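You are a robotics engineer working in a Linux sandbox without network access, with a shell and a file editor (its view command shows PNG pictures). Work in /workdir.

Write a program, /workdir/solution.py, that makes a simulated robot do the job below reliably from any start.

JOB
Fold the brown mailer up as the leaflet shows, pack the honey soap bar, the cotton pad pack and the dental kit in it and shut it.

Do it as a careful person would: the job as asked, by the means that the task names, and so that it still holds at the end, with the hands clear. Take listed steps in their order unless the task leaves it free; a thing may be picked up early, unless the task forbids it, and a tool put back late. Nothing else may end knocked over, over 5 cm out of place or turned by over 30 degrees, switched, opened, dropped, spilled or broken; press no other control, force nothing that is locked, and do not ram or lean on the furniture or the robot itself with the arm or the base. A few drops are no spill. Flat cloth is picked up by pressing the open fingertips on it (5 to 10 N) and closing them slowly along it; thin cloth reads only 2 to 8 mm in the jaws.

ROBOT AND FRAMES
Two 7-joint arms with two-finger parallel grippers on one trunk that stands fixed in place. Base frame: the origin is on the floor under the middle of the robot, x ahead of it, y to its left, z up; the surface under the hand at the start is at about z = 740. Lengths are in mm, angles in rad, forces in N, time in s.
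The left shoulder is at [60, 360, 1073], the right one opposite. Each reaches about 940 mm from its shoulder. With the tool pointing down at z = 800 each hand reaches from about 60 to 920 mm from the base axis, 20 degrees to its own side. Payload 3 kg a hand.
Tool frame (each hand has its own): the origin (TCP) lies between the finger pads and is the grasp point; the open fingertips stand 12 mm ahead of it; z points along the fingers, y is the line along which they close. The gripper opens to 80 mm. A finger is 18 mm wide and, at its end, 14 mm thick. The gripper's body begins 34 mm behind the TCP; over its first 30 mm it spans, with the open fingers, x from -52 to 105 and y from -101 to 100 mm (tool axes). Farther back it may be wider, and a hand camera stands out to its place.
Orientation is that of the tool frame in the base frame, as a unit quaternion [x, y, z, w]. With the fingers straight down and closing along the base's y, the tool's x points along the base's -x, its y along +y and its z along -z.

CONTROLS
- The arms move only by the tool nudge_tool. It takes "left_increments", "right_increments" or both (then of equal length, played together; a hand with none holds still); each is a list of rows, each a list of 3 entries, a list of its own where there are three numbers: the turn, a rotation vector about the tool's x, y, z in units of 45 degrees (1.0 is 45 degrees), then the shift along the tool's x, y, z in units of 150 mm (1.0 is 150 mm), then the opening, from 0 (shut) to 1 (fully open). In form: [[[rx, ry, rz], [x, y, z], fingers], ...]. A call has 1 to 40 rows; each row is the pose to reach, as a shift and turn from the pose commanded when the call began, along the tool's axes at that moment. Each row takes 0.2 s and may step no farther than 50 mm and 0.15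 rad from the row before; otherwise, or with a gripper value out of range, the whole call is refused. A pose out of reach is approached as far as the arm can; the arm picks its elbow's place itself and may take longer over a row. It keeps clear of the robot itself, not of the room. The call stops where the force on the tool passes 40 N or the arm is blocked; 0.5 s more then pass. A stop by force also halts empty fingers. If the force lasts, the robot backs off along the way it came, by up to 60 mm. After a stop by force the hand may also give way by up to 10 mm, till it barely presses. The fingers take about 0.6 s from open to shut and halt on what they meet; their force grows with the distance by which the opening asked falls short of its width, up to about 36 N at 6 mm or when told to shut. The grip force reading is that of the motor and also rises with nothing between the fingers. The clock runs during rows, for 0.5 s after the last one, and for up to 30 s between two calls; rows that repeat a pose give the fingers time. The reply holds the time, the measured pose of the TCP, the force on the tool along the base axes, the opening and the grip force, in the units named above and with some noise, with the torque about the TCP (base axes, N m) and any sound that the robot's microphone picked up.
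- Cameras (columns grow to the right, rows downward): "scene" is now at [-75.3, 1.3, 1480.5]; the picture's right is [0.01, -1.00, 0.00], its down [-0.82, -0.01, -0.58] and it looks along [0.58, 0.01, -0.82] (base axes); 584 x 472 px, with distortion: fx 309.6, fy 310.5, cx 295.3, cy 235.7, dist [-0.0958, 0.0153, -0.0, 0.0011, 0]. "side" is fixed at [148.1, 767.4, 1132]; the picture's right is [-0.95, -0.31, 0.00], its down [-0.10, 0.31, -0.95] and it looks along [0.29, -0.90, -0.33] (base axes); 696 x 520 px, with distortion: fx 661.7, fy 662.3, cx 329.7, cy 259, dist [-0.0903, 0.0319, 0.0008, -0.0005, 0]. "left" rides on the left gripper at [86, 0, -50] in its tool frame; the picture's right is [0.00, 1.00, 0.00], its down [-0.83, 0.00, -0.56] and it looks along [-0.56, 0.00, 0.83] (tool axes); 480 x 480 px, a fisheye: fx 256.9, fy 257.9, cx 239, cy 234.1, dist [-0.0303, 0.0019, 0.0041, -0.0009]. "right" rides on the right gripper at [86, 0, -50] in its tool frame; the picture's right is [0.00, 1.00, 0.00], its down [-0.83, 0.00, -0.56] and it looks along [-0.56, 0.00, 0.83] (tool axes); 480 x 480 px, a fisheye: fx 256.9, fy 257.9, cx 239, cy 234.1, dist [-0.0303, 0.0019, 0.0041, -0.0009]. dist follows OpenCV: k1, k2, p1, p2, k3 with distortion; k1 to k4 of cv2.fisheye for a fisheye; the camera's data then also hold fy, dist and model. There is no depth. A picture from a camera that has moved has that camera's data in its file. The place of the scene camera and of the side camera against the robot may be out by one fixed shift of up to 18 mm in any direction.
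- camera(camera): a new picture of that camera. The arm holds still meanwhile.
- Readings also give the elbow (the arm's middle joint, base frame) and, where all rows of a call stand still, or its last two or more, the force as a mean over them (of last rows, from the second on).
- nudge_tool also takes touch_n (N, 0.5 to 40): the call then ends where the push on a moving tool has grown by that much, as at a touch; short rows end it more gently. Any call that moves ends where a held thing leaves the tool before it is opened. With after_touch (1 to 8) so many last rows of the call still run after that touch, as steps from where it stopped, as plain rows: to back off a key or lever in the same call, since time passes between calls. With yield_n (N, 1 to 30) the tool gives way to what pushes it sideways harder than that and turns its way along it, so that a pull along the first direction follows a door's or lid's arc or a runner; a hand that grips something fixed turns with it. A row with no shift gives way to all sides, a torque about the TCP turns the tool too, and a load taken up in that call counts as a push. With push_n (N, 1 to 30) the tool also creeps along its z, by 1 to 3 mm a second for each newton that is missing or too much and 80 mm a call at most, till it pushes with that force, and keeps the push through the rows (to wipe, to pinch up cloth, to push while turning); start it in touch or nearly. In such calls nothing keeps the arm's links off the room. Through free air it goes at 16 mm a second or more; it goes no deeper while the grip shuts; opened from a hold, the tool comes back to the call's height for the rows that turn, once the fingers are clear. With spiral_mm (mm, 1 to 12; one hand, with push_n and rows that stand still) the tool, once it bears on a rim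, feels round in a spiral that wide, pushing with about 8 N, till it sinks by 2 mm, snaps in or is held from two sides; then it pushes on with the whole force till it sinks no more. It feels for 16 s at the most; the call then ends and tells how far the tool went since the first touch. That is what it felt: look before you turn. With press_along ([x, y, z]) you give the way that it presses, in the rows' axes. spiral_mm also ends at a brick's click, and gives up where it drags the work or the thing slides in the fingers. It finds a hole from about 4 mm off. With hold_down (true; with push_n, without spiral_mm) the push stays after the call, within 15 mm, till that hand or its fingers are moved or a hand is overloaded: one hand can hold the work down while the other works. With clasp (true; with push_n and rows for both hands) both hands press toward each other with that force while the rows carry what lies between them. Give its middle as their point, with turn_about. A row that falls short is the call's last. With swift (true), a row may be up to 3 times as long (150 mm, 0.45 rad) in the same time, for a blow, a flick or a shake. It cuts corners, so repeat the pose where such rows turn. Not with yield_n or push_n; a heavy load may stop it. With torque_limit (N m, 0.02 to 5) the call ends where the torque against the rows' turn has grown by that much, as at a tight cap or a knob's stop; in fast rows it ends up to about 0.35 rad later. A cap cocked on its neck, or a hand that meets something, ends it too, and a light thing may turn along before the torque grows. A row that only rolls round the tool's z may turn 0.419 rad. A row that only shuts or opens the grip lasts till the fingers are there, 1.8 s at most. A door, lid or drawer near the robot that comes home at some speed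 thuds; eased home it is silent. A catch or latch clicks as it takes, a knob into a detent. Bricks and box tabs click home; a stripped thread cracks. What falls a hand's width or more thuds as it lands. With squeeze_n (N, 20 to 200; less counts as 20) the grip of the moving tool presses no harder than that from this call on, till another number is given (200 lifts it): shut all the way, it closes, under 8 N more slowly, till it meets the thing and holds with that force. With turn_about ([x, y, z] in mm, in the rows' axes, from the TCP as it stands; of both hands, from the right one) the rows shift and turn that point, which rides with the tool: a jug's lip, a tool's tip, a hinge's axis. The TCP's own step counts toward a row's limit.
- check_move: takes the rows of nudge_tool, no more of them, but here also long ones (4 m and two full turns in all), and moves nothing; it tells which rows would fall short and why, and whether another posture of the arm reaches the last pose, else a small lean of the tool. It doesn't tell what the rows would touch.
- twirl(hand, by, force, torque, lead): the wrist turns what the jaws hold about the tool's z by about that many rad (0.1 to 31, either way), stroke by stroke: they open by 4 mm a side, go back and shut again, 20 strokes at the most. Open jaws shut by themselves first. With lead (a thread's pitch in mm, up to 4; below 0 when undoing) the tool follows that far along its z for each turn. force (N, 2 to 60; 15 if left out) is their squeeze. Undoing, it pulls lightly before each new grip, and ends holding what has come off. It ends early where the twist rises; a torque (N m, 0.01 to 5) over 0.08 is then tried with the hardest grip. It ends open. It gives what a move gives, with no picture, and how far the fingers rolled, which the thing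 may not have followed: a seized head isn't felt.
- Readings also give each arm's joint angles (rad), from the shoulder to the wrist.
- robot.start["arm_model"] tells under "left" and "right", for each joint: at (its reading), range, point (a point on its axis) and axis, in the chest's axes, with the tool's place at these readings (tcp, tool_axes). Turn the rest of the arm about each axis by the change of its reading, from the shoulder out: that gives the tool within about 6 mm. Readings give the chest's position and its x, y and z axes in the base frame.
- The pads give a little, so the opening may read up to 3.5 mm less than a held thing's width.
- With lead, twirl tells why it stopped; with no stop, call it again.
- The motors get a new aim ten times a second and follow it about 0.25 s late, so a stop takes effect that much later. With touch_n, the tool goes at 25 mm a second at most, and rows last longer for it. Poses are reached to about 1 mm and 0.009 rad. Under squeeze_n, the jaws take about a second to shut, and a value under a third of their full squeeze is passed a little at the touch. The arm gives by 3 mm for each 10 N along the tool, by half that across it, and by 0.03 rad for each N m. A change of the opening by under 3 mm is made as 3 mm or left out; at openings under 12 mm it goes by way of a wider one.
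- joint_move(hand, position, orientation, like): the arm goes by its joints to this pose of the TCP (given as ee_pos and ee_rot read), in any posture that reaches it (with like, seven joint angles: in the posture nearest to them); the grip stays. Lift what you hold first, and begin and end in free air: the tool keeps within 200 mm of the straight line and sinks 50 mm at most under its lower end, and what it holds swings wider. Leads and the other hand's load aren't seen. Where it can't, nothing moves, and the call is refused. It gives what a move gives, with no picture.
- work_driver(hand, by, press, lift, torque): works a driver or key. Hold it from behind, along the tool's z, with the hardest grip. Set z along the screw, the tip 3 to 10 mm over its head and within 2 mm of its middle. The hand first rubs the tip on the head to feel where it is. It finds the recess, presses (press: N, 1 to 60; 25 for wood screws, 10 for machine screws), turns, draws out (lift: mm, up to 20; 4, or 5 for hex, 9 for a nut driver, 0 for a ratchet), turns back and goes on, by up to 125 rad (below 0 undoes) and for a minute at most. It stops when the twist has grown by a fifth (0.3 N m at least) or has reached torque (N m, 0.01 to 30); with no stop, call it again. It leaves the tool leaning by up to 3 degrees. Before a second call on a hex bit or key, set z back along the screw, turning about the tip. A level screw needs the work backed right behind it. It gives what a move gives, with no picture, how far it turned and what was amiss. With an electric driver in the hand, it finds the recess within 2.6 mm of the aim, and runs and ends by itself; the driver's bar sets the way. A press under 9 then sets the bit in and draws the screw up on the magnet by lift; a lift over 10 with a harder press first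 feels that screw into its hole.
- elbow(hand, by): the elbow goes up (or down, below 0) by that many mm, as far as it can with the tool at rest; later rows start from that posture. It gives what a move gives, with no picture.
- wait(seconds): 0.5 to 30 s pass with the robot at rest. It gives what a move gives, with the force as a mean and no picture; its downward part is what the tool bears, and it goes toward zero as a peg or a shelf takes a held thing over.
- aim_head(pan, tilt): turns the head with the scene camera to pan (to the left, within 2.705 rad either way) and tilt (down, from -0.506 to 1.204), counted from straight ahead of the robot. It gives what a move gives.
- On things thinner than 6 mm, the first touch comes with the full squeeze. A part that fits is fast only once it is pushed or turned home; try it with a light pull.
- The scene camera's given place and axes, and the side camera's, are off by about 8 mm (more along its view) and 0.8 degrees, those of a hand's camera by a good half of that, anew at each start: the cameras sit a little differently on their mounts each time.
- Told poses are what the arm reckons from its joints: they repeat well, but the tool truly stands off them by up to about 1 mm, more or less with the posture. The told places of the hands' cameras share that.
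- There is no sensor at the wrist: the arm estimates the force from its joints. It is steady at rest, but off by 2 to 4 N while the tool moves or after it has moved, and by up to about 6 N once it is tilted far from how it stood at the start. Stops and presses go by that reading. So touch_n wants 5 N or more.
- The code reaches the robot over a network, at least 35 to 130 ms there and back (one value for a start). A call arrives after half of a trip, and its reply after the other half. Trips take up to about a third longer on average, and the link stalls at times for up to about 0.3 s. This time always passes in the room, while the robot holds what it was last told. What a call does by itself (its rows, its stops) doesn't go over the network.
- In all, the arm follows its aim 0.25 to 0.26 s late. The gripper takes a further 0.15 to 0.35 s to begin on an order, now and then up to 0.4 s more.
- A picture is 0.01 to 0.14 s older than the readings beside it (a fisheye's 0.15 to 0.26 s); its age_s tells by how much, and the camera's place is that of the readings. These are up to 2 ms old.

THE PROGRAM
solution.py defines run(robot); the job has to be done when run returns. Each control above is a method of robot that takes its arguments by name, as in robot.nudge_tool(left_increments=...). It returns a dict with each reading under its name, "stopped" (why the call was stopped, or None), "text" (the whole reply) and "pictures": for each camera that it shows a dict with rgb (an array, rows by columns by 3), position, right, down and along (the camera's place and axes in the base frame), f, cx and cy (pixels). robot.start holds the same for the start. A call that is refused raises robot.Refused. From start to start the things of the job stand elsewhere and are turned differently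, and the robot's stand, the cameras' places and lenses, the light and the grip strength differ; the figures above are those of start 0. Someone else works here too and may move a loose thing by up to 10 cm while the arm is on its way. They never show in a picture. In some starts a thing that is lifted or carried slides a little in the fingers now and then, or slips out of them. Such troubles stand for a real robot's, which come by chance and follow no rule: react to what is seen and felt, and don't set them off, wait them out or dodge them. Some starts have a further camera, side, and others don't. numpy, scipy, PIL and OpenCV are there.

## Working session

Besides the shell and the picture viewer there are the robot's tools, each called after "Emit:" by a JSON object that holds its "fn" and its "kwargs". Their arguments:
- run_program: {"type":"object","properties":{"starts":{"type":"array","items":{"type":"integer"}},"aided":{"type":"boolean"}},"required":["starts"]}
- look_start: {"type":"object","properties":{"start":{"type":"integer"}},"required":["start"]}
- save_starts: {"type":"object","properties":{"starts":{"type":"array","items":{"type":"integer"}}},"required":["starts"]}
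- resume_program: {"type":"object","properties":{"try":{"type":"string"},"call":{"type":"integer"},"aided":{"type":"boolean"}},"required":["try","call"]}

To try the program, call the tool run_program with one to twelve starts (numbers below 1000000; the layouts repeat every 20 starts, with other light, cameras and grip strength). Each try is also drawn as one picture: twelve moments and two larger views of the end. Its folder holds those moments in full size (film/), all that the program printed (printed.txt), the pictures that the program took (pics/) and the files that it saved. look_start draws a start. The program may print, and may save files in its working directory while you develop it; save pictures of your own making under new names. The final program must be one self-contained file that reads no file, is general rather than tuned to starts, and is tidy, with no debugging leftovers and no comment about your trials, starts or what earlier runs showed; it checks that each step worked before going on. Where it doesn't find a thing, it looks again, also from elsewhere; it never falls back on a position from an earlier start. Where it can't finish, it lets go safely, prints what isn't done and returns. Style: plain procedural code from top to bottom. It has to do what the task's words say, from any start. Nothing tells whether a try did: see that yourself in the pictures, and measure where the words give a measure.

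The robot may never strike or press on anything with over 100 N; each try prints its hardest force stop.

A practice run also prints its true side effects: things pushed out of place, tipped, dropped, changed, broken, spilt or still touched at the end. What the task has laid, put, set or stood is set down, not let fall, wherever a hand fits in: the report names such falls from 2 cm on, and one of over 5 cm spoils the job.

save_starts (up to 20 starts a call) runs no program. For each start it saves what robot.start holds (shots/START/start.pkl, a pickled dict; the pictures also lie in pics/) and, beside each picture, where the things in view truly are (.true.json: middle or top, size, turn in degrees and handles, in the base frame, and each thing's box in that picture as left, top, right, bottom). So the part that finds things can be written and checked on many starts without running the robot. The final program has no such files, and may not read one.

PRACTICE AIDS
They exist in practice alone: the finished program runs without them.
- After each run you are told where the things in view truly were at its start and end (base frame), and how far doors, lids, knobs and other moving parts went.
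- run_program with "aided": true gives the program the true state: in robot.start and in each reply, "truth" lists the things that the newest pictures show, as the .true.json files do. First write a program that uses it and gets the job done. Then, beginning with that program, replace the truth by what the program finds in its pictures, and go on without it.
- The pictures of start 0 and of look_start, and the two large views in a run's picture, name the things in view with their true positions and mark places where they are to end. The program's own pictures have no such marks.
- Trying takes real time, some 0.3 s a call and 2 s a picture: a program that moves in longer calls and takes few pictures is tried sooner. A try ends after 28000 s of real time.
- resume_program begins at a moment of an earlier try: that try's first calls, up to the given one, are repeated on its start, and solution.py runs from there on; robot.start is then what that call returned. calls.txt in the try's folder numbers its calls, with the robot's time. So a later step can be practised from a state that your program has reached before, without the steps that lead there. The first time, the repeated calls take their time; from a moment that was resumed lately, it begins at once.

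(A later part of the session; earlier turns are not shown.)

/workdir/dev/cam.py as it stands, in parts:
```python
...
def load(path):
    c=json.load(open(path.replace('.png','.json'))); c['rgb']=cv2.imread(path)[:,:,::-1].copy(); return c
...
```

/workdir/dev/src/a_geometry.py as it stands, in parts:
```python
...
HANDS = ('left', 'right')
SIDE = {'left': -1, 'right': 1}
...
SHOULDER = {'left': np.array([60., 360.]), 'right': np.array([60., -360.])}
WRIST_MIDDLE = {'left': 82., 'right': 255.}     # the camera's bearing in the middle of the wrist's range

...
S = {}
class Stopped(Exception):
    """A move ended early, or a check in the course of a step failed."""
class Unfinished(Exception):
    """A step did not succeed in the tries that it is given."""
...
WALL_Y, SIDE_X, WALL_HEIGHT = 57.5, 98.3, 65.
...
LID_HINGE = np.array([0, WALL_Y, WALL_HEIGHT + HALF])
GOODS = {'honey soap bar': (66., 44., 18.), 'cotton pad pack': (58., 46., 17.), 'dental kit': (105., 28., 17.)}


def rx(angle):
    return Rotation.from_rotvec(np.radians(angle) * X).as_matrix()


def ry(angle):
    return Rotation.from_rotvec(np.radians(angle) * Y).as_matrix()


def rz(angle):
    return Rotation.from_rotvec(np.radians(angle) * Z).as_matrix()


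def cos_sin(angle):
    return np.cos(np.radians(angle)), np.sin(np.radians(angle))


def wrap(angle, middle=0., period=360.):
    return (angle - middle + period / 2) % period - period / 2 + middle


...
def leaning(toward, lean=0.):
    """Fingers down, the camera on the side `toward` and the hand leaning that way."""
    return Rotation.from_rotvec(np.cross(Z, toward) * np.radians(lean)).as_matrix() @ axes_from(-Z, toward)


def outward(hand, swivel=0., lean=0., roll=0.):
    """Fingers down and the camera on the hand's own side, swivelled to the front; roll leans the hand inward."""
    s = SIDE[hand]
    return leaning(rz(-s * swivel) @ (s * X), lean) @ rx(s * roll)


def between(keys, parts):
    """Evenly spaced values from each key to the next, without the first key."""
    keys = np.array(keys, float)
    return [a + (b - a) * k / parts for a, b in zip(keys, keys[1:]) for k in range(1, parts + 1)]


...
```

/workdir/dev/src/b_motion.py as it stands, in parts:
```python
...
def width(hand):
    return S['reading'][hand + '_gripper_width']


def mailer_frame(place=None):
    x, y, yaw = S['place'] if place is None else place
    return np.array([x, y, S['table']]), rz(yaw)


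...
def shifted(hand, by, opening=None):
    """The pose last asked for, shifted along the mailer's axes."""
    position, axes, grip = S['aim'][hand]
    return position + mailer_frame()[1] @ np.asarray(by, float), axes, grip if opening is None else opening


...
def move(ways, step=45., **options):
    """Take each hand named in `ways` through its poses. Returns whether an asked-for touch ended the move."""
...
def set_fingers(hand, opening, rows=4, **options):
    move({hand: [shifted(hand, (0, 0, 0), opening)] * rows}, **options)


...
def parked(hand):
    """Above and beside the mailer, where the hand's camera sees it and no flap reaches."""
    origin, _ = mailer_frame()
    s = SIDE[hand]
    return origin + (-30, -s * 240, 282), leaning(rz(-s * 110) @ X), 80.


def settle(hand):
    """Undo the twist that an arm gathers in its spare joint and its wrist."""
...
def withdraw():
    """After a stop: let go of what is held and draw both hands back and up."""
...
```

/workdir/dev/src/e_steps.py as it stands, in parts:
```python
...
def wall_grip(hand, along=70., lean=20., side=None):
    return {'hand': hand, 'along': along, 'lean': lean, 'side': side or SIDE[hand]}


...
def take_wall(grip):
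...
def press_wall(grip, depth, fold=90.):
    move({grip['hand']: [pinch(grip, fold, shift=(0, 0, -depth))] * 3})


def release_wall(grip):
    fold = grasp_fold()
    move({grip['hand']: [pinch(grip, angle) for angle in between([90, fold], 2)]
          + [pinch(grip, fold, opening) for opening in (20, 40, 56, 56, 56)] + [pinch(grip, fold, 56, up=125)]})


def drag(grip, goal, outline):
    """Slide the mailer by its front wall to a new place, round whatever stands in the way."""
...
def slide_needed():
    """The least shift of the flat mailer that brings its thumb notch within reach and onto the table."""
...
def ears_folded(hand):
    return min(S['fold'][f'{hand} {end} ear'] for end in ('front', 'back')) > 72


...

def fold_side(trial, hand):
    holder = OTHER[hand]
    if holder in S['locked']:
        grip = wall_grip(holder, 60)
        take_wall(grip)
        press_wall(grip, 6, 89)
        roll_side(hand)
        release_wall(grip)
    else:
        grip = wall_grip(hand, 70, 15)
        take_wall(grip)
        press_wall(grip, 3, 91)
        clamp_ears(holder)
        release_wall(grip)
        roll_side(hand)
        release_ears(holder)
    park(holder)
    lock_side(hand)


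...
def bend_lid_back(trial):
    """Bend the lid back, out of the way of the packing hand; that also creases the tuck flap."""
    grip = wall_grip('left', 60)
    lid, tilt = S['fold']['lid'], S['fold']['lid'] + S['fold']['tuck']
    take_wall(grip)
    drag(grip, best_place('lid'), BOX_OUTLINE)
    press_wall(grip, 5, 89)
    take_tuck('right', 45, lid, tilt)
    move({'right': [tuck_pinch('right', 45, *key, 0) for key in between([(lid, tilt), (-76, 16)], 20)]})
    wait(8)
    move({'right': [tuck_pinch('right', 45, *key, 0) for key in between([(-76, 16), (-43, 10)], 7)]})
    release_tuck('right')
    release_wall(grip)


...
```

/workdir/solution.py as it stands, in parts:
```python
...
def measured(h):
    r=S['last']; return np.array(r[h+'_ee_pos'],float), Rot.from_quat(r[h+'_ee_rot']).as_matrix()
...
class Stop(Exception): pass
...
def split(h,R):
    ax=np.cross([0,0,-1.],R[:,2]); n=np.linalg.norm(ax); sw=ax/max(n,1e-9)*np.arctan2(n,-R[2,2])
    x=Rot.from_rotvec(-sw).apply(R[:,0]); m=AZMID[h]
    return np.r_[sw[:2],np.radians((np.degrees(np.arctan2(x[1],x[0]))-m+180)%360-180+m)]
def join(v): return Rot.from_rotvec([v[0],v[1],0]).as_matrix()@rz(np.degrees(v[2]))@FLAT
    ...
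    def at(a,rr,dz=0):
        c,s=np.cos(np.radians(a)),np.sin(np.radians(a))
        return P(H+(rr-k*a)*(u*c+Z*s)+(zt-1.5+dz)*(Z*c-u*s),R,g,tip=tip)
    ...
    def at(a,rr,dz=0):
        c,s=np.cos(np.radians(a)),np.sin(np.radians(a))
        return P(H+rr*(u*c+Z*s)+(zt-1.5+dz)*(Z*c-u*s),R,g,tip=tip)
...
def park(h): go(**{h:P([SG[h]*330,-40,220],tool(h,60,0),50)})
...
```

View /workdir/shots/18/pics/000_scene.png

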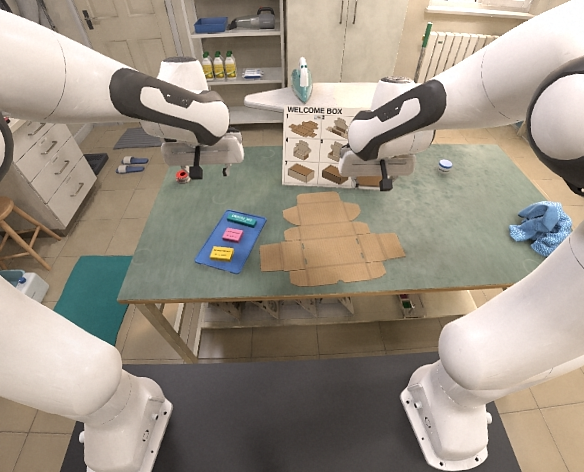

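```bash
cd /workdir; ls runs/060_start18/pics | head; ls runs/05*/pics | head -30; sed -n 1,60p dev/lib0.py; head -c 600 runs/060_start18/calls.txt; ls runs/060_start18/film
```

```text
327_side.json
327_side.png
332_side.json
332_side.png
336_side.json
336_side.png
runs/050_start18/pics:
166_scene.json
166_scene.png

runs/052_start18/pics:
169_scene.json
169_scene.png
181_scene.json
181_scene.png
193_side.json
193_side.png
199_side.json
199_side.png

runs/053_start18/pics:
221_scene.json
221_scene.png
222_side.json
222_side.png

runs/054_start18/pics:
224_side.json
224_side.png
237_side.json
237_side.png
241_scene.json
241_scene.png
256_side.json
256_side.png
260_scene.json
import numpy as np, cv2, time, pickle
from scipy.spatial.transform import Rotation as Rot
np.set_printoptions(precision=1, suppress=True, linewidth=200)
HANDS=('left','right')
S={}
def init(robot):
    S['robot']=robot; S['last']=robot.start; S['cmd']={}; S['grip']={}
    for h in HANDS:
        S['cmd'][h]=measured(h); S['grip'][h]=robot.start[h+'_gripper_width']
def measured(h):
    r=S['last']; return np.array(r[h+'_ee_pos'],float), Rot.from_quat(r[h+'_ee_rot']).as_matrix()
def unit(v):
    v=np.asarray(v,float); return v/np.linalg.norm(v)
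def frame(z,x):
    z=unit(z); x=np.asarray(x,float); x=unit(x-z*(x@z)); return np.column_stack([x,np.cross(z,x),z])
def rz(a): return Rot.from_rotvec([0,0,np.radians(a)]).as_matrix()
def rx(a): return Rot.from_rotvec([np.radians(a),0,0]).as_matrix()
def ry(a): return Rot.from_rotvec([0,np.radians(a),0]).as_matrix()
DOWN=frame([0,0,-1],[-1,0,0])
class Stop(Exception): pass
FLAT=frame([0,0,-1],[1,0,0]); AZMID={'left':82.,'right':255.}
def split(h,R):
    ax=np.cross([0,0,-1.],R[:,2]); n=np.linalg.norm(ax); sw=ax/max(n,1e-9)*np.arctan2(n,-R[2,2])
    x=Rot.from_rotvec(-sw).apply(R[:,0]); m=AZMID[h]
    return np.r_[sw[:2],np.radians((np.degrees(np.arctan2(x[1],x[0]))-m+180)%360-180+m)]
def join(v): return Rot.from_rotvec([v[0],v[1],0]).as_matrix()@rz(np.degrees(v[2]))@FLAT
def go(step=45,turn=0.14,soft=False,**kw):
    """left=[(p,R,grip),...], right=[...] equal length"""
    ways={h:kw.pop(h) for h in HANDS if h in kw}
    ways={h:(w if isinstance(w,list) else [w]) for h,w in ways.items()}
    n=max(len(w) for w in ways.values())
    cur={h:(*S['cmd'][h],S['grip'][h]) for h in ways}
    rows={h:[] for h in ways}
    for i in range(n):
        nxt={}
        for h,w in ways.items():
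            t=tuple(w[min(i,len(w)-1)])+(None,None)
            nxt[h]=tuple(cur[h][k] if t[k] is None else t[k] for k in range(3))
        v0={h:split(h,cur[h][1]) for h in ways}; rv={h:split(h,nxt[h][1])-v0[h] for h in ways}
        m=max(1,*[int(np.ceil(max(np.linalg.norm(nxt[h][0]-cur[h][0])/step,(np.linalg.norm(rv[h][:2])+abs(rv[h][2]))/turn)-1e-6)) for h in ways])
        fr=[k/m for k in range(1,m+1)]
        big=max(max(np.linalg.norm(nxt[h][0]-cur[h][0]),200*np.linalg.norm(rv[h])) for h in ways)/m
        if i==n-1 and big>12: fr=fr[:-1]+[1-q/m for q in (0.45,0.17,0.04,0)]
        for h in ways:
            for s in fr:
                rows[h].append((cur[h][0]+(np.asarray(nxt[h][0],float)-cur[h][0])*s,join(v0[h]+rv[h]*s),cur[h][2]+(nxt[h][2]-cur[h][2])*s))
            cur[h]=rows[h][-1]
    N=len(next(iter(rows.values())))
    for a in range(0,N,40):
        args={}
        for h in ways:
            p0,R0=S['cmd'][h]
            args[h+'_increments']=[[list(map(float,Rot.from_matrix(R0.T@R).as_rotvec()/(np.pi/4))),list(map(float,R0.T@(p-p0)/150)),float(np.clip(g/80,0,1))] for p,R,g in rows[h][a:a+40]]
        r=S['last']=S['robot'].nudge_tool(**args,**kw)
        for h in ways:
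            p,R,g=rows[h][min(a+40,N)-1]
            S['grip'][h]=g
            short=np.linalg.norm(measured(h)[0]-p)>12 or Rot.from_matrix(measured(h)[1].T@R).magnitude()>0.08
            if short and not r['stopped']: print('SHORT',h,measured(h)[0]-p,Rot.from_matrix(measured(h)[1].T@R).magnitude(),r[h+'_joint angles'])
            S['cmd'][h]=measured(h) if (short or r['stopped'] or 'push_n' in kw or 'yield_n' in kw) else (p,R)
1 7.4 s nudge_tool
2 9.0 s nudge_tool
3 12.2 s nudge_tool
4 13.5 s nudge_tool
5 14.7 s nudge_tool
6 15.5 s nudge_tool
7 16.6 s nudge_tool
8 19.0 s nudge_tool
9 21.4 s nudge_tool
10 25.6 s nudge_tool
11 27.7 s nudge_tool
12 32.5 s nudge_tool
13 45.1 s wait
14 48.9 s nudge_tool
15 51.2 s nudge_tool
16 55.6 s nudge_tool
17 57.8 s nudge_tool
18 59.5 s nudge_tool
19 61.7 s nudge_tool
20 63.7 s nudge_tool
21 67.1 s nudge_tool
22 68.7 s nudge_tool
23 70.0 s nudge_tool
24 77.8 s nudge_tool
25 80.4 s nudge_tool
26 82.4 s nudge_tool
27 84.3 s nudge_tool
28 99.9 s wait
29 106.5 s nudge_tool
30 108.8 s nu00_663s.png
01_663s.png
02_704s.png
03_704s.png
04_704s.png
05_704s.png
06_742s.png
07_742s.png
08_742s.png
09_742s.png
10_746s.png
11_746s.png
```

```bash
cd /workdir; sed -n 60,140p dev/lib0.py; cat runs/053_start18/pics/221_scene.json; python3 - <<'E'
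import json
for c in ('left','right','scene','side'):
    t=json.load(open(f'shots/18/pics/000_{c}.true.json'))
    print(c,[x['name'].replace('brown mailer','M') for x in t['things']])
E
```

```text
            S['cmd'][h]=measured(h) if (short or r['stopped'] or 'push_n' in kw or 'yield_n' in kw) else (p,R)
        for l in r['text'].split('\n'):
            if not l.startswith(('clock','left_','right_','chest','head','left joints','right joints','stops so')) and (l.startswith('heard') or l[30:90] not in S.setdefault('seen',set())):
                print('NOTE',l); S.setdefault('seen',set()).add(l[30:90] if 'as much as' in l else '')
        if r['stopped']:
            if not soft and not ('touch_n' in kw and 'as much as' in r['text']): raise Stop(r['stopped'])
            break
        if short and not soft and 'push_n' not in kw: raise Stop('short')
    return r
def show(tag=''):
    r=S['last']
    print(tag,'t=%.1f'%r['clock'],*[f"| {h[0]} {np.array(r[h+'_ee_pos'])} err {measured(h)[0]-S['cmd'][h][0]} {np.degrees(Rot.from_matrix(measured(h)[1].T@S['cmd'][h][1]).magnitude()):.1f}d F {np.array(r[h+'_wrist_force'])} w {r[h+'_gripper_width']} g {r[h+'_grip_force']}" for h in HANDS])
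TR={}
SHORT={'front wall':'F','back wall':'B','lid':'L','tuck flap':'T','left front ear':'lfe','right front ear':'rfe','left back ear':'lbe','right back ear':'rbe','left outer wall':'lo','left wall top':'lt','left inner wall':'li','right outer wall':'ro','right wall top':'rt','right inner wall':'ri','left lid wing':'lw','right lid wing':'rw'}
def truth(r=None):
    r=r or S['last']; T={t['name']:t for t in r.get('truth',[])}; TR.update(T)
    s=' '.join(f"{v}={T['brown mailer '+k]['now']:.0f}" for k,v in SHORT.items() if 'brown mailer '+k in T)
    m=T.get('brown mailer')
    return s+(f" M{[int(v) for v in m['centre']]} y{m['yaw']:.0f} t{m['tilt']}" if m else '')
def pic(c):
    r=S['robot'].camera(camera=c); print('  pic',c,truth(r)); return r['pictures'][c]
def setbox(x,y,yaw):
    S['O']=np.array([x,y,740.]); S['B']=rz(yaw)
def P(p,R,g=None,tip=(0,0,12)):
    Rw=S['B']@R; return (S['O']+S['B']@np.asarray(p,float)-Rw@np.asarray(tip,float),Rw,g)
def inbox(h,tip=(0,0,12)):
    p,R=measured(h); return S['B'].T@(p+R@np.asarray(tip,float)-S['O'])
def sh(tag='',hs=HANDS):
    r=S['last']
    print(tag,*[f"|{h[0]} {inbox(h)} e{S['B'].T@(measured(h)[0]-S['cmd'][h][0])} {np.degrees(Rot.from_matrix(measured(h)[1].T@S['cmd'][h][1]).magnitude()):.1f}d F{S['B'].T@np.array(r[h+'_wrist_force'])} w{r[h+'_gripper_width']:.0f} q{np.array(r[h+'_joint angles'])[[2,4,5,6]]}" for h in hs],truth())
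def rel(h,d,g=None):
    p,R=S['cmd'][h]; return (p+S['B']@np.asarray(d,float),R,g)
def run(robot):
    import sys, traceback
    init(robot); out=sys.stdout; sys.stdout=open('log.txt','w')
    try: main(robot)
    except Exception: print(traceback.format_exc()[-700:]); sh('end')
    sys.stdout.close(); sys.stdout=out
{"position": [-68.3, -4.3, 1489.0], "right": [-0.0456, -0.999, 0.0], "down": [-0.7604, 0.0347, -0.6485], "along": [0.6478, -0.0296, -0.7612], "f": 290.3, "cx": 295.3, "cy": 235.7, "fy": 291.1, "dist": [-0.0958, 0.0153, -0.0, 0.0011, 0], "model": "radial", "age_s": 0.027}left ['M', 'honey soap bar', 'M inside', 'cotton pad pack', 'dental kit', 'M right back ear', 'M right outer wall', 'M right wall top', 'M back wall', 'M right inner wall', 'M right lid wing', 'M right front ear', 'welcome goods tray', 'M lid', 'M front wall', 'M left back ear']
right ['M', 'honey soap bar', 'M inside', 'cotton pad pack', 'dental kit', 'M right back ear', 'M right outer wall', 'M right wall top', 'M back wall', 'M right inner wall', 'M right lid wing', 'M right front ear', 'welcome goods tray', 'M lid', 'M front wall', 'M left back ear']
scene ['M', 'honey soap bar', 'M inside', 'cotton pad pack', 'dental kit', 'M right back ear', 'M right outer wall', 'M right wall top', 'M back wall', 'M right inner wall', 'M right lid wing', 'M right front ear', 'welcome goods tray', 'M lid', 'M front wall', 'M left back ear']
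side ['M', 'honey soap bar', 'M inside', 'cotton pad pack', 'dental kit', 'M right back ear', 'M right outer wall', 'M right wall top', 'M back wall', 'M right inner wall', 'M right lid wing', 'M right front ear', 'welcome goods tray', 'M lid', 'M front wall', 'M left back ear']
```

```bash
cd /workdir/dev/src; cat > c0_camera.py <<'E'


# ---------------------------------------------------------------- pictures

def shoot(camera):
    """A picture, with its tint (log red over green, log blue over green) and its log brightness."""
    view = dict(note(S['robot'].camera(camera=camera))['pictures'][camera], name=camera)
    red, green, blue = np.moveaxis(np.log(cv2.GaussianBlur(view['rgb'].astype(np.float32), (0, 0), 0.7) + 4), 2, 0)
    view['tint'] = np.dstack([red - green, blue - green, green])
    view['told axes'] = np.column_stack([view['right'], view['down'], view['along']])
    view['hands'] = [(*measured(hand), width(hand)) for hand in HANDS]
    return view


def camera_pose(view):
    """The camera's place and axes, corrected for how it really sits on its mount."""
    error = S['mount'][view['name']]
    return view['position'] + view['told axes'] @ error[:3], view['told axes'] @ turned_by(error[3:])


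def project(view, points):
    position, axes = camera_pose(view)
    x, y, z = np.moveaxis((points - position) @ axes, -1, 0)
    k = view['dist']
    if view['model'] == 'fisheye':
        radius = np.hypot(x, y) + 1e-9
        angle = np.minimum(np.arctan2(radius, z), 1.5)
        scale = angle * np.polyval([k[3], k[2], k[1], k[0], 1], angle ** 2) / radius
        u, v = x * scale, y * scale
    else:
        a, b = np.clip(x / np.maximum(z, 1), -1.5, 1.5), np.clip(y / np.maximum(z, 1), -1.5, 1.5)
        square = a * a + b * b
        scale = np.polyval([k[4], k[1], k[0], 1], square)
        u = a * scale + 2 * k[2] * a * b + k[3] * (square + 2 * a * a)
        v = b * scale + k[2] * (square + 2 * b * b) + 2 * k[3] * a * b
    return np.stack([view['cx'] + view['f'] * u, view['cy'] + view['fy'] * v], -1)


def sample(image, pixels):
    """The image's values at these pixels, and NaN outside it."""
    flat = pixels.reshape(-1, 2).astype(np.float32)
    padded = np.resize(flat, (len(flat) // 1000 + 1, 1000, 2))
    values = cv2.remap(image, padded, None, cv2.INTER_LINEAR, borderValue=(np.nan,) * 4)
    return values.reshape(-1, *image.shape[2:])[:len(flat)].reshape(*pixels.shape[:-1], *image.shape[2:])


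def commonest(tints):
    """The tint that most of these share."""
    tints = tints[np.isfinite(tints[:, 0])]
    middle = np.median(tints, axis=0)
    for radius in (0.12, 0.08, 0.06, 0.06):
        weights = np.exp(-np.sum((tints - middle)[:, :2] ** 2, axis=1) / radius ** 2) + 1e-12
        middle = np.average(tints, axis=0, weights=weights)
    return middle


def map_points(height=0.):
    return np.dstack([*np.meshgrid(MAP_X, MAP_Y, indexing='ij'), np.full((len(MAP_X), len(MAP_Y)), S['table'] + height)])
E
cat > d_plan.py <<'E'


# ---------------------------------------------------------------- room on the table

def filled(*parts):
    """Points that cover rectangles of the mailer's frame, each given as (half width, front, back)."""
    return np.array([(x, y) for half, front, back in parts for x in np.linspace(-half, half, int(half / 12) + 2)
                     for y in np.linspace(front, back, int((back - front) / 24) + 2)])


FLAT_OUTLINE = filled((235, -58, 58), (148, -122, 207), (81, 207, 292))
WALLED_OUTLINE = filled((235, -58, 58), (148, -80, 207), (81, 207, 292))
BOX_OUTLINE = filled((102, -60, 60), (90, 60, 110))

# For each stage of the work: the best place, how far from the table's edge the mailer's middle has to be,
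# what has to be free round it, and where the left wrist gets farthest from its shoulder.
STAGES = {'swing': ((455, -165), 35, WALLED_OUTLINE, (-141, 201, 312)),
          'sides': ((490, -165), 95, WALLED_OUTLINE, (-141, 100, 240)),
          'packing': ((445, -130), 85, filled((215, -60, 60), (170, 60, 230)), (35, 20, 250)),
          'lid': ((445, -115), 85, BOX_OUTLINE, (34, 130, 385))}


def signed_distance(mask):
    inner, outer = (cv2.distanceTransform(np.uint8(m), cv2.DIST_L2, 5) for m in (mask, ~mask))
    return (inner - outer) * MAP_STEP


def map_table(view):
    """Find the table's top and all that stands on it but the mailer."""
    points = map_points()
    tint = sample(view['tint'], project(view, points))
    tint = tint - commonest(tint[(abs(points[..., 0] - 650) < 250) & (abs(points[..., 1]) < 550)])
    tint = cv2.GaussianBlur(np.nan_to_num(tint, nan=1.), (0, 0), 0.8)
    bare = (abs(tint[..., 0]) < 0.09) & (abs(tint[..., 1]) < 0.12) & (abs(tint[..., 2] + 0.25) < 0.6)
    count, labels, stats, _ = cv2.connectedComponentsWithStats(
        cv2.morphologyEx(np.uint8(bare), cv2.MORPH_OPEN, np.ones((5, 5))))
    large = np.isin(labels, [k for k in range(1, count) if stats[k, cv2.CC_STAT_AREA] > 0.2 * stats[1:, cv2.CC_STAT_AREA].max()])
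    top = np.zeros(bare.shape, np.uint8)
    cv2.fillConvexPoly(top, cv2.convexHull(cv2.findNonZero(np.uint8(large))), 1)
    S['inside'] = signed_distance(top > 0)
    mailer = np.zeros(bare.shape, np.uint8)
    mailer[cells(spread(S['place'][None], FLAT_OUTLINE)[0])] = 1
    near_mailer = signed_distance(mailer == 0) < 24
    things = ~bare & (S['inside'] > 12) & (~near_mailer | (tint[..., 1] > 0.25))
    S['clear'] = signed_distance(cv2.morphologyEx(np.uint8(things), cv2.MORPH_OPEN, np.ones((3, 3))) == 0)


def spread(places, points):
    """Where points of the mailer's frame lie on the table, for each of these places."""
    (c, s), (x, y) = cos_sin(places[:, 2:]), np.asarray(points, float)[:, :2].T
    return np.dstack([places[:, :1] + c * x - s * y, places[:, 1:2] + s * x + c * y])


def cells(points):
    return tuple(np.clip(np.rint((points[..., k] - axis[0]) / MAP_STEP).astype(int), 0, len(axis) - 1)
                 for k, axis in enumerate((MAP_X, MAP_Y)))


def shortfall(kind, places, points, margin):
    """By how much the points fail to lie `margin` inside the table's edge, or clear of other things."""
    return np.maximum(margin - S[kind][cells(spread(places, points))].min(axis=1), 0)


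def best_place(stage):
    ideal, from_edge, outline, wrist = STAGES[stage]
    places = np.array([(x, y, yaw) for x in range(380, 601, 10) for y in range(-360, -59, 10)
                       for yaw in (-96, -91, -86, -81, -76)], float)
    places = np.vstack([places, [*S['place'][:2], wrap(S['place'][2], -90)]])
    reach = np.hypot(np.linalg.norm(spread(places, [wrist])[:, 0] - SHOULDER['left'], axis=1),
                     S['table'] + wrist[2] - SHOULDER_HEIGHT)
    cost = (np.linalg.norm(places[:, :2] - ideal, axis=1) / 8 + abs(places[:, 2] + 86) / 2
            + np.maximum(reach - 735, 0) + np.maximum(ideal[0] - 30 - places[:, 0], 0) / 2
            + shortfall('inside', places, [(0, 0)], from_edge)
            + shortfall('clear', places, outline, 20) * (0.2 if stage == 'packing' else 1)
            + shortfall('clear', places, BOX_OUTLINE, 20))
    cost[-1] -= 3
    return places[np.argmin(cost)]


def route(start, goal, outline):
    """Places from start to goal, by way of the detour that keeps the mailer clear of other things."""
    goal = np.array([*goal[:2], start[2] + wrap(goal[2] - start[2])])
    parts = int(np.clip(abs(goal[2] - start[2]) / 8, 4, 12))
    best = None
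    for x in range(-120, 121, 30):
        for y in range(-120, 121, 30):
            for share in (0.5, 0.1, 0.9):
                halfway = np.array([*(start[:2] + goal[:2]) / 2 + (x, y), start[2] + share * (goal[2] - start[2])])
                way = np.array(between([start, halfway, goal], parts))
                cost = (np.hypot(x, y) / 30 + abs(share - 0.5) + shortfall('clear', way, outline, 12).mean() * 2
                        + shortfall('inside', way, [(0, 0)], 35).max())
                if best is None or cost < best[0]:
                    best = cost, way
    return best[1]
E
cat > f_packing.py <<'E'


# ---------------------------------------------------------------- packing

def packed(name):
    origin, turn = mailer_frame()
    x, y, z = turn.T @ (S['goods'][name][:3] - origin)
    return abs(x) < 80 and abs(y) < 50 and z < 45


def pick_pose(name, opening, above=0.):
    """The kit is taken across its width near one end, the other two across their length."""
    *centre, yaw = S['goods'][name]
    bearing, offset, lean = (yaw, 38, 17) if name == KIT else (yaw + 90, 14, 3)
    toward = rz(wrap(bearing, S['place'][2] + (180 if name == KIT else 250), 180)) @ X
    axes = leaning(toward, lean)
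    return centre + offset * toward + above * Z - axes @ TIPS, axes, opening


def drop_pose(name, opening, above=0.):
    """The hand's body does not fit into the box, so it is rolled to reach deeper."""
    if name == KIT:
        return at((-38, -14, 43 + above), rz(-2.3) @ rx(8) @ outward('left'), opening)
    s = -1 if name == SOAP else 1
    return at((34 * s + 1, 18, 25 + above), outward('left', 90, 3, -10 * s), opening)


def pack(trial, name):
    size = GOODS[name][name == KIT]
    move({'left': pick_pose(name, 80, 110), 'right': shifted('right', (40, 0, 0))})
    look_at_good(name)
    move({'left': [pick_pose(name, 80, 40), pick_pose(name, min(size + 24, 80), 14)]})
    if move({'left': pick_pose(name, min(size + 24, 80))}, step=3, touch_n=8):
        raise Stopped('the fingers landed on something')
    set_fingers('left', 0, 7, squeeze_n=20)
    if abs(width('left') - size) > 6:
        raise Stopped('it is not between the fingers')
    S['carrying'] = True
    over_box = drop_pose(name, 0, 90)
    beside_box = (over_box[0] + mailer_frame()[1] @ (-200, -30, 0), *over_box[1:])
    move({'left': [pick_pose(name, 0, 20), pick_pose(name, 0, 120), beside_box, over_box]}, step=30)
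    move({'left': drop_pose(name, 0, 15)}, step=15)
    move({'left': drop_pose(name, 0)}, step=2, touch_n=6)
    S['carrying'] = False
    set_fingers('left', size + 7, 5)
    move({'left': [drop_pose(name, size + 7, 30), drop_pose(name, size + 7, 110)]}, step=15)
E
cat > g_main.py <<'E'


# ---------------------------------------------------------------- the job

def attempt(what, action, done, tries=3, **details):
    """Repeat an action till the pictures show that it has worked."""
    for trial in range(tries + 1):
        if done():
            return
        if trial == tries:
            raise Unfinished(what)
        try:
            action(trial, **details)
            park()
        except Stopped as why:
            print(f'{what}: {why}')
            withdraw()
        for hand in HANDS:
            settle(hand)
        look(what)


def move_mailer(trial, stage):
    grip = wall_grip('left', 40, 10)
    take_wall(grip)
    drag(grip, best_place(stage), WALLED_OUTLINE if stage == 'sides' else BOX_OUTLINE)
    release_wall(grip)


def well_placed(stage):
    offset = best_place(stage) - S['place']
    return np.linalg.norm(offset[:2]) < 25 and abs(wrap(offset[2])) < 10


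def fold_box():
    fold = S['fold']
    attempt('slide the flat mailer within reach', slide_flat, lambda: np.linalg.norm(slide_needed()) < 15, 4)
    attempt('fold up the front wall', fold_front_wall, lambda: fold['front'] > 55, 4)
    attempt('turn the mailer', turn_mailer, lambda: abs(wrap(S['place'][2] + 90)) < 40)
    attempt('fold up the back wall', fold_back_wall, lambda: fold['back'] > 58)
    for hand in ('right', 'left'):
        attempt(f'fold in the {hand} ears', fold_ears, lambda: ears_folded(hand), hand=hand)
    for hand in ('right', 'left'):
        attempt(f'crease the {hand} side', crease_side, lambda: fold[hand + ' wall'] > 18, hand=hand)
        attempt(f'fold and lock the {hand} side', fold_side, lambda: side_locked(hand), hand=hand)


def pack_goods():
    attempt('bend the lid back', bend_lid_back, lambda: S['fold']['lid'] < -28)
    for name in GOODS:
        attempt(f'pack the {name}', pack, lambda: packed(name), 5, name=name)


def shut_box():
    fold = S['fold']
    attempt('move the box within reach', move_mailer, lambda: well_placed('lid'), stage='lid')
    for hand in ('right', 'left'):
        attempt(f'fold the {hand} wing', fold_wing, lambda: fold[hand + ' wing'] > 86, hand=hand)
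    attempt('raise the lid', raise_lid, lambda: fold['lid'] > -18 and fold['tuck'] > 55)
    attempt('put the tuck flap in', shut_lid, lambda: fold['lid'] > 70 and fold['tuck'] > 80)
    attempt('press the lid home', press_lid, lambda: fold['lid'] > 87.5)


def run(robot):
    S.update(robot=robot, reading=robot.start, clicks=0, carrying=False, locked=set(), table=740., goods={},
             fold=dict.fromkeys(PANELS, 0.), mount={camera: np.zeros(6) for camera in ('scene', *HANDS)})
    S['aim'] = {hand: (*measured(hand), width(hand)) for hand in HANDS}
    try:
        survey()
        fold_box()
        pack_goods()
        shut_box()
        print('The mailer is folded, packed and shut.')
    except (Stopped, Unfinished) as what:
        withdraw()
        print(f'Not done: {what}, and the steps after it.')
E
python3 - <<'E'
import re
p='a_geometry.py'; s=open(p).read()
s=s.replace("WRIST_MIDDLE =","SHOULDER_HEIGHT = 1073.\nWRIST_MIDDLE =")
s=s.replace("""GOODS = {'honey soap bar': (66., 44., 18.), 'cotton pad pack': (58., 46., 17.), 'dental kit': (105., 28., 17.)}
""","""SOAP, PADS, KIT = 'honey soap bar', 'cotton pad pack', 'dental kit'
GOODS = {SOAP: (66., 44., 18.), PADS: (58., 46., 17.), KIT: (105., 28., 17.)}
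MAP_STEP = 5.
MAP_X, MAP_Y = np.arange(150, 1150, MAP_STEP), np.arange(-800, 700, MAP_STEP)


def mirrored(half):
    return half + [(-x, y) for x, y in half[::-1]]


def blank_panels():
    \"\"\"Each panel of the flat mailer: the panel that it hangs on, a point of that crease, the way away from
    the crease, and its corners.\"\"\"
    panels = {'floor': (None, (0, 0), (0, 1), mirrored([(SIDE_X, -WALL_Y), (SIDE_X, WALL_Y)])),
              'front': ('floor', (0, -WALL_Y), (0, -1), mirrored([(95, -122.5), (95, -WALL_Y)])),
              'back': ('floor', (0, WALL_Y), (0, 1), mirrored([(95, WALL_Y), (95, 122.4)])),
              'lid': ('back', (0, 122.4), (0, 1), mirrored([(87, 122.4), (87, 234)])),
              'tuck': ('lid', (0, 234), (0, 1), mirrored([(81, 234), (81, 275), (75, 287), (63, 292.5)]))}
    ear = [(95, 60), (148, 60), (148, 103), (123, 120), (95, 121)]
    for hand, s in SIDE.items():
        for name, parent, corners in (
                ('front ear', 'front', [(x, -y) for x, y in ear]), ('back ear', 'back', ear),
                ('wall', 'floor', [(SIDE_X, -58), (163.3, -58), (163.3, 58), (SIDE_X, 58)]),
                ('top', hand + ' wall', [(163.3, -56), (170.1, -56), (170.1, 56), (163.3, 56)]),
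                ('inner', hand + ' top', [(170.1, -54), (232, -51), (232, 51), (170.1, 54)]),
                ('wing', 'lid', [(87, 125), (106, 131), (123, 141), (135, 156), (141, 173), (141, 207), (87, 227)])):
            panels[f'{hand} {name}'] = parent, (s * corners[0][0], 0), (s, 0), [(s * x, y) for x, y in corners]
    return panels


PANELS = blank_panels()


def turned_by(vector):
    return cv2.Rodrigues(np.radians(np.asarray(vector, float)))[0]
""")
s=s.replace("Rotation.from_rotvec(np.radians(angle) * X).as_matrix()","turned_by(angle * X)").replace("Rotation.from_rotvec(np.radians(angle) * Y).as_matrix()","turned_by(angle * Y)").replace("Rotation.from_rotvec(np.radians(angle) * Z).as_matrix()","turned_by(angle * Z)")
s=s.replace("Rotation.from_rotvec(np.cross(Z, toward) * np.radians(lean)).as_matrix()","turned_by(np.cross(Z, toward) * lean)")
open(p,'w').write(s)
p='e_steps.py'; s=open(p).read()
s=s.replace("drag(grip, best_place('lid'), BOX_OUTLINE)\n    press_wall(grip, 5, 89)","drag(grip, best_place('packing'), BOX_OUTLINE)\n    press_wall(grip, 5, 89)")
s=s.replace("""def fold_side(trial, hand):""","""def side_locked(hand):
    return hand in S['locked'] and S['fold'][hand + ' wall'] > 84


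def fold_side(trial, hand):""")
open(p,'w').write(s)
E
cat > ../aid.py <<'E'


# ---------------------------------------------------------------- DEV AID
import pickle, sys, traceback
TR = {}
NAMES = {'front': 'front wall', 'back': 'back wall', 'lid': 'lid', 'tuck': 'tuck flap'}
for _h in HANDS:
    NAMES.update({f'{_h} front ear': f'{_h} front ear', f'{_h} back ear': f'{_h} back ear', f'{_h} wall': f'{_h} outer wall',
                  f'{_h} top': f'{_h} wall top', f'{_h} inner': f'{_h} inner wall', f'{_h} wing': f'{_h} lid wing'})
SHORT = {k: (k[0].upper() if ' ' not in k else ''.join(w[0] for w in k.replace('wing', 'g').split())) for k in NAMES}
LOG = {'calls': 0, 'n': 0, 'fresh': set()}
np.set_printoptions(precision=1, suppress=True, linewidth=200)
_note = note


def true_folds():
    return {k: TR['brown mailer ' + v]['now'] for k, v in NAMES.items() if 'brown mailer ' + v in TR}


def state():
    m = TR.get('brown mailer')
    return (' '.join(f'{SHORT[k]}={v:.0f}' for k, v in true_folds().items() if abs(v) > 1.5)
            + (f" M{[int(v) for v in m['centre']]} y{m['yaw']:.0f} t{m['tilt']}" if m else ''))


def note(reading):
    LOG['calls'] += 1
    for t in reading.get('truth', []):
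        TR[t['name']] = t
        LOG['fresh'].add(t['name'])
    _note(reading)
    f = sys._getframe(1)
    names = []
    while f and f.f_code.co_name != 'attempt' and len(names) < 4:
        names.append(f'{f.f_code.co_name}:{f.f_lineno}' if f.f_code.co_name not in ('move', 'wait') else '')
        f = f.f_back
    extra = [l for l in reading['text'].split('\n') if not l.startswith(('clock', 'left_', 'right_', 'chest', 'head ', 'stops so'))]
    hands = ''
    if 'place' in S and not reading.get('pictures'):
        o, T = mailer_frame()
        for h in HANDS:
            p, R = measured(h)
            F = T.T @ np.array(reading[h + '_wrist_force'])
            if p[2] < S['table'] + 240:
                hands += f" |{h[0]} {np.rint(T.T @ (p + R @ TIPS - o)).astype(int)} F{np.rint(F).astype(int)} w{width(h):.0f} q{np.array(reading[h + '_joint angles'])[[2, 4, 5, 6]]}"
    LOG['file'].write(f"{LOG['calls']} t{reading['clock']:.0f} {' '.join(n for n in names if n)}{hands} {state()} {'!! ' + ' '.join(extra)[:200] if extra else ''}\n")
    LOG['file'].flush()
    return reading


def true_place():
    m = TR['brown mailer']
    place = np.array([*m['centre'][:2], m['yaw']], float)
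    return place


def keep(what, views):
    LOG['n'] += 1
    pickle.dump({'what': what, 'call': LOG['calls'], 'truth': dict(TR), 'fresh': set(LOG['fresh']),
                 'views': [{k: v for k, v in view.items() if k != 'tint'} for view in views],
                 'S': {k: v for k, v in S.items() if k not in ('robot', 'reading')}}, open(f"look{LOG['n']:02d}.pkl", 'wb'))


def say(*a):
    line = ' '.join(str(x) for x in a)
    LOG['file'].write('## ' + line + '\n')
    LOG['file'].flush()


print = say


def from_truth():
    S['place'] = true_place()
    S['fold'].update(true_folds())
    for name in GOODS:
        if name in TR:
            S['goods'][name] = np.array([*TR[name]['centre'], TR[name]['yaw']], float)


def goods_text():
    o, T = mailer_frame(true_place())
    return ' '.join(f"{n.split()[1]}{np.rint(T.T @ (np.array(TR[n]['centre']) - o)).astype(int)}y{wrap(TR[n]['yaw'] - true_place()[2], 0, 180):.0f}t{TR[n]['tilt']}" for n in GOODS if n in TR)


_run = run


def run(robot):
    LOG['file'] = open('log.txt', 'w')
    for t in robot.start.get('truth', []):
        TR[t['name']] = t
    try:
        _run(robot)
    except Exception:
        say(traceback.format_exc()[-900:])
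E
cat > ../aid_truth.py <<'E'


def look(what=''):
    LOG['fresh'] = set()
    park()
    views = [shoot(c) for c in ('scene', 'left', 'right')]
    keep(what, views)
    from_truth()
    stale = [SHORT[k] for k, v in NAMES.items() if 'brown mailer ' + v not in LOG['fresh']]
    say(f"LOOK{LOG['n']} c{LOG['calls']} t{S['reading']['clock']:.0f} {what}:", state(), 'stale', *stale, goods_text() if 'pack' in what or 'lid' in what else '')


def look_at_good(name):
    keep('hover ' + name, [shoot('left')])
    from_truth()


def survey():
    from_truth()
    move({hand: (np.array([420, -SIDE[hand] * 440, 1050.]), parked(hand)[1], 80) for hand in HANDS})
    views = [shoot('scene')]
    map_table(views[0])
    origin = mailer_frame()[0] + mailer_frame()[1] @ (0, 50, 0)
    for ahead, aside, height, bearing, lean in ((-60, 190, 250, 130, 0), (60, 170, 200, 80, -8), (-30, 240, 282, 110, 0)):
        move({hand: (origin + (ahead, -SIDE[hand] * aside, height), leaning(rz(-SIDE[hand] * bearing) @ X, lean), 80) for hand in HANDS})
        views += [shoot(hand) for hand in HANDS]
    keep('survey', views)
    look('start')
    say('places', *[(s, best_place(s)) for s in STAGES], 'slide', slide_needed())
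E
cat > ../build.sh <<'E'
#!/bin/bash
# usage: dev/build.sh [extra dev files...]
cd /workdir/dev
cat src/*.py "$@" > /workdir/solution.py
python3 -m py_compile /workdir/solution.py && python3 -m pyflakes /workdir/solution.py 2>/dev/null
E
chmod +x ../build.sh; ../build.sh aid.py aid_truth.py; cd /workdir
cat > dev/t_map.py <<'E'
import sys,pickle,json; sys.path.insert(0,'/workdir')
import numpy as np, cv2
import solution as s
from solution import *
import builtins; print=builtins.print
class R:
    def __init__(s,d): s.d=d
    def camera(s,camera): return s.d
ims=[]
for k in map(int,sys.argv[1:]):
    d=pickle.load(open(f'shots/{k}/start.pkl','rb'))
    s.note=s._note
    S.update(robot=R(d),clicks=0,table=740.,mount={c:np.zeros(6) for c in ('scene','left','right')})
    m=json.load(open(f'shots/{k}/pics/000_scene.true.json'))['things'][0]
    S['place']=np.array([*m['centre'][:2],m['yaw']])
    v=shoot('scene'); map_table(v)
    im=np.nan_to_num(sample(v['rgb'].astype(np.float32),project(v,map_points())))
    im[S['clear']<0]=im[S['clear']<0]*.5+(127,0,0); im[S['inside']<0]*=.4
    print(k,S['place'],*[best_place(x) for x in STAGES],slide_needed())
    ims.append(im[::-1,::-1].astype(np.uint8))
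rows=[np.hstack(ims[i:i+4]) for i in range(0,len(ims),4)]
cv2.imwrite('/tmp/o.png',np.vstack(rows)[...,::-1])
E
python3 dev/t_map.py $(seq 0 19)
```

```text
0 [ 403. -194.  -76.] [ 430. -180.  -86.] [ 450. -150.  -76.] [ 420. -150.  -86.] [ 440. -120.  -86.] [0. 0. 0.]
1 [ 409. -166.  -62.] [ 420. -200.  -86.] [ 450. -290.  -86.] [ 440. -170.  -86.] [ 440. -120.  -86.] [0. 0. 0.]
2 [ 403. -296.  -85.] [ 410. -270.  -86.] [ 420. -270.  -91.] [ 420. -230.  -86.] [ 440. -130.  -86.] [0. 0. 0.]
3 [ 557. -254.  -83.] [ 450. -190.  -86.] [ 500. -220.  -76.] [ 490. -180.  -86.] [ 480. -130.  -86.] [0. 0. 0.]
4 [ 509. -272.  -71.] [ 430. -190.  -86.] [ 460. -210.  -81.] [ 440. -210.  -86.] [ 440. -130.  -86.] [0. 0. 0.]
5 [ 519. -173. -116.] [ 450. -170.  -86.] [ 460. -170.  -86.] [ 440. -130.  -86.] [ 440. -120.  -86.] [0. 0. 0.]
6 [ 553. -140.  -65.] [ 450. -170.  -86.] [ 490. -170.  -86.] [ 450. -140.  -86.] [ 450. -120.  -86.] [0. 0. 0.]
7 [ 587. -199.  142.] [ 450. -230.  -86.] [ 510. -230.  -86.] [ 450. -200.  -86.] [ 450. -120.  -86.] [-10.  10.   0.]
8 [ 452. -193.  -95.] [ 440. -200.  -91.] [ 452. -193.  -95.] [ 440. -160.  -86.] [ 440. -120.  -86.] [0. 0. 0.]
9 [ 530. -153. -162.] [ 450. -180.  -86.] [ 490. -180.  -86.] [ 440. -160.  -86.] [ 440. -120.  -86.] [0. 0. 0.]
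10 [471. -48. -88.] [ 450. -170.  -86.] [ 480. -170.  -86.] [ 440. -130.  -86.] [ 440. -120.  -86.] [0. 0. 0.]
11 [ 511. -179. -110.] [ 440. -170.  -86.] [ 470. -170.  -86.] [ 460. -150.  -86.] [ 460. -110.  -86.] [0. 0. 0.]
12 [ 475. -120.  143.] [ 430. -130.  -86.] [ 450. -110.  -76.] [ 440. -130.  -86.] [ 440. -120.  -86.] [0. 0. 0.]
13 [ 430. -127. -110.] [ 420. -180.  -86.] [ 440. -280.  -86.] [ 440. -130.  -86.] [ 440. -120.  -86.] [0. 0. 0.]
14 [ 459. -182. -101.] [ 450. -170.  -86.] [ 460. -160.  -86.] [ 440. -130.  -86.] [ 440. -120.  -86.] [0. 0. 0.]
15 [ 509. -188. -111.] [ 440. -240.  -86.] [ 460. -240.  -81.] [ 450. -130.  -86.] [ 440. -120.  -86.] [ 10. -10.   0.]
16 [ 506. -288.  -90.] [ 440. -290.  -81.] [ 480. -300.  -86.] [ 430. -220.  -86.] [ 420. -160.  -86.] [0. 0. 0.]
17 [ 493. -246.  -80.] [ 450. -220.  -86.] [ 490. -220.  -86.] [ 440. -190.  -86.] [ 440. -120.  -86.] [0. 0. 0.]
18 [ 505. -161.  -86.] [ 450. -170.  -86.] [ 505. -161.  -86.] [ 440. -140.  -86.] [ 440. -120.  -86.] [0. 0. 0.]
19 [ 499. -199. -103.] [ 450. -210.  -86.] [ 470. -210.  -86.] [ 440. -190.  -86.] [ 440. -120.  -86.] [0. 0. 0.]
```

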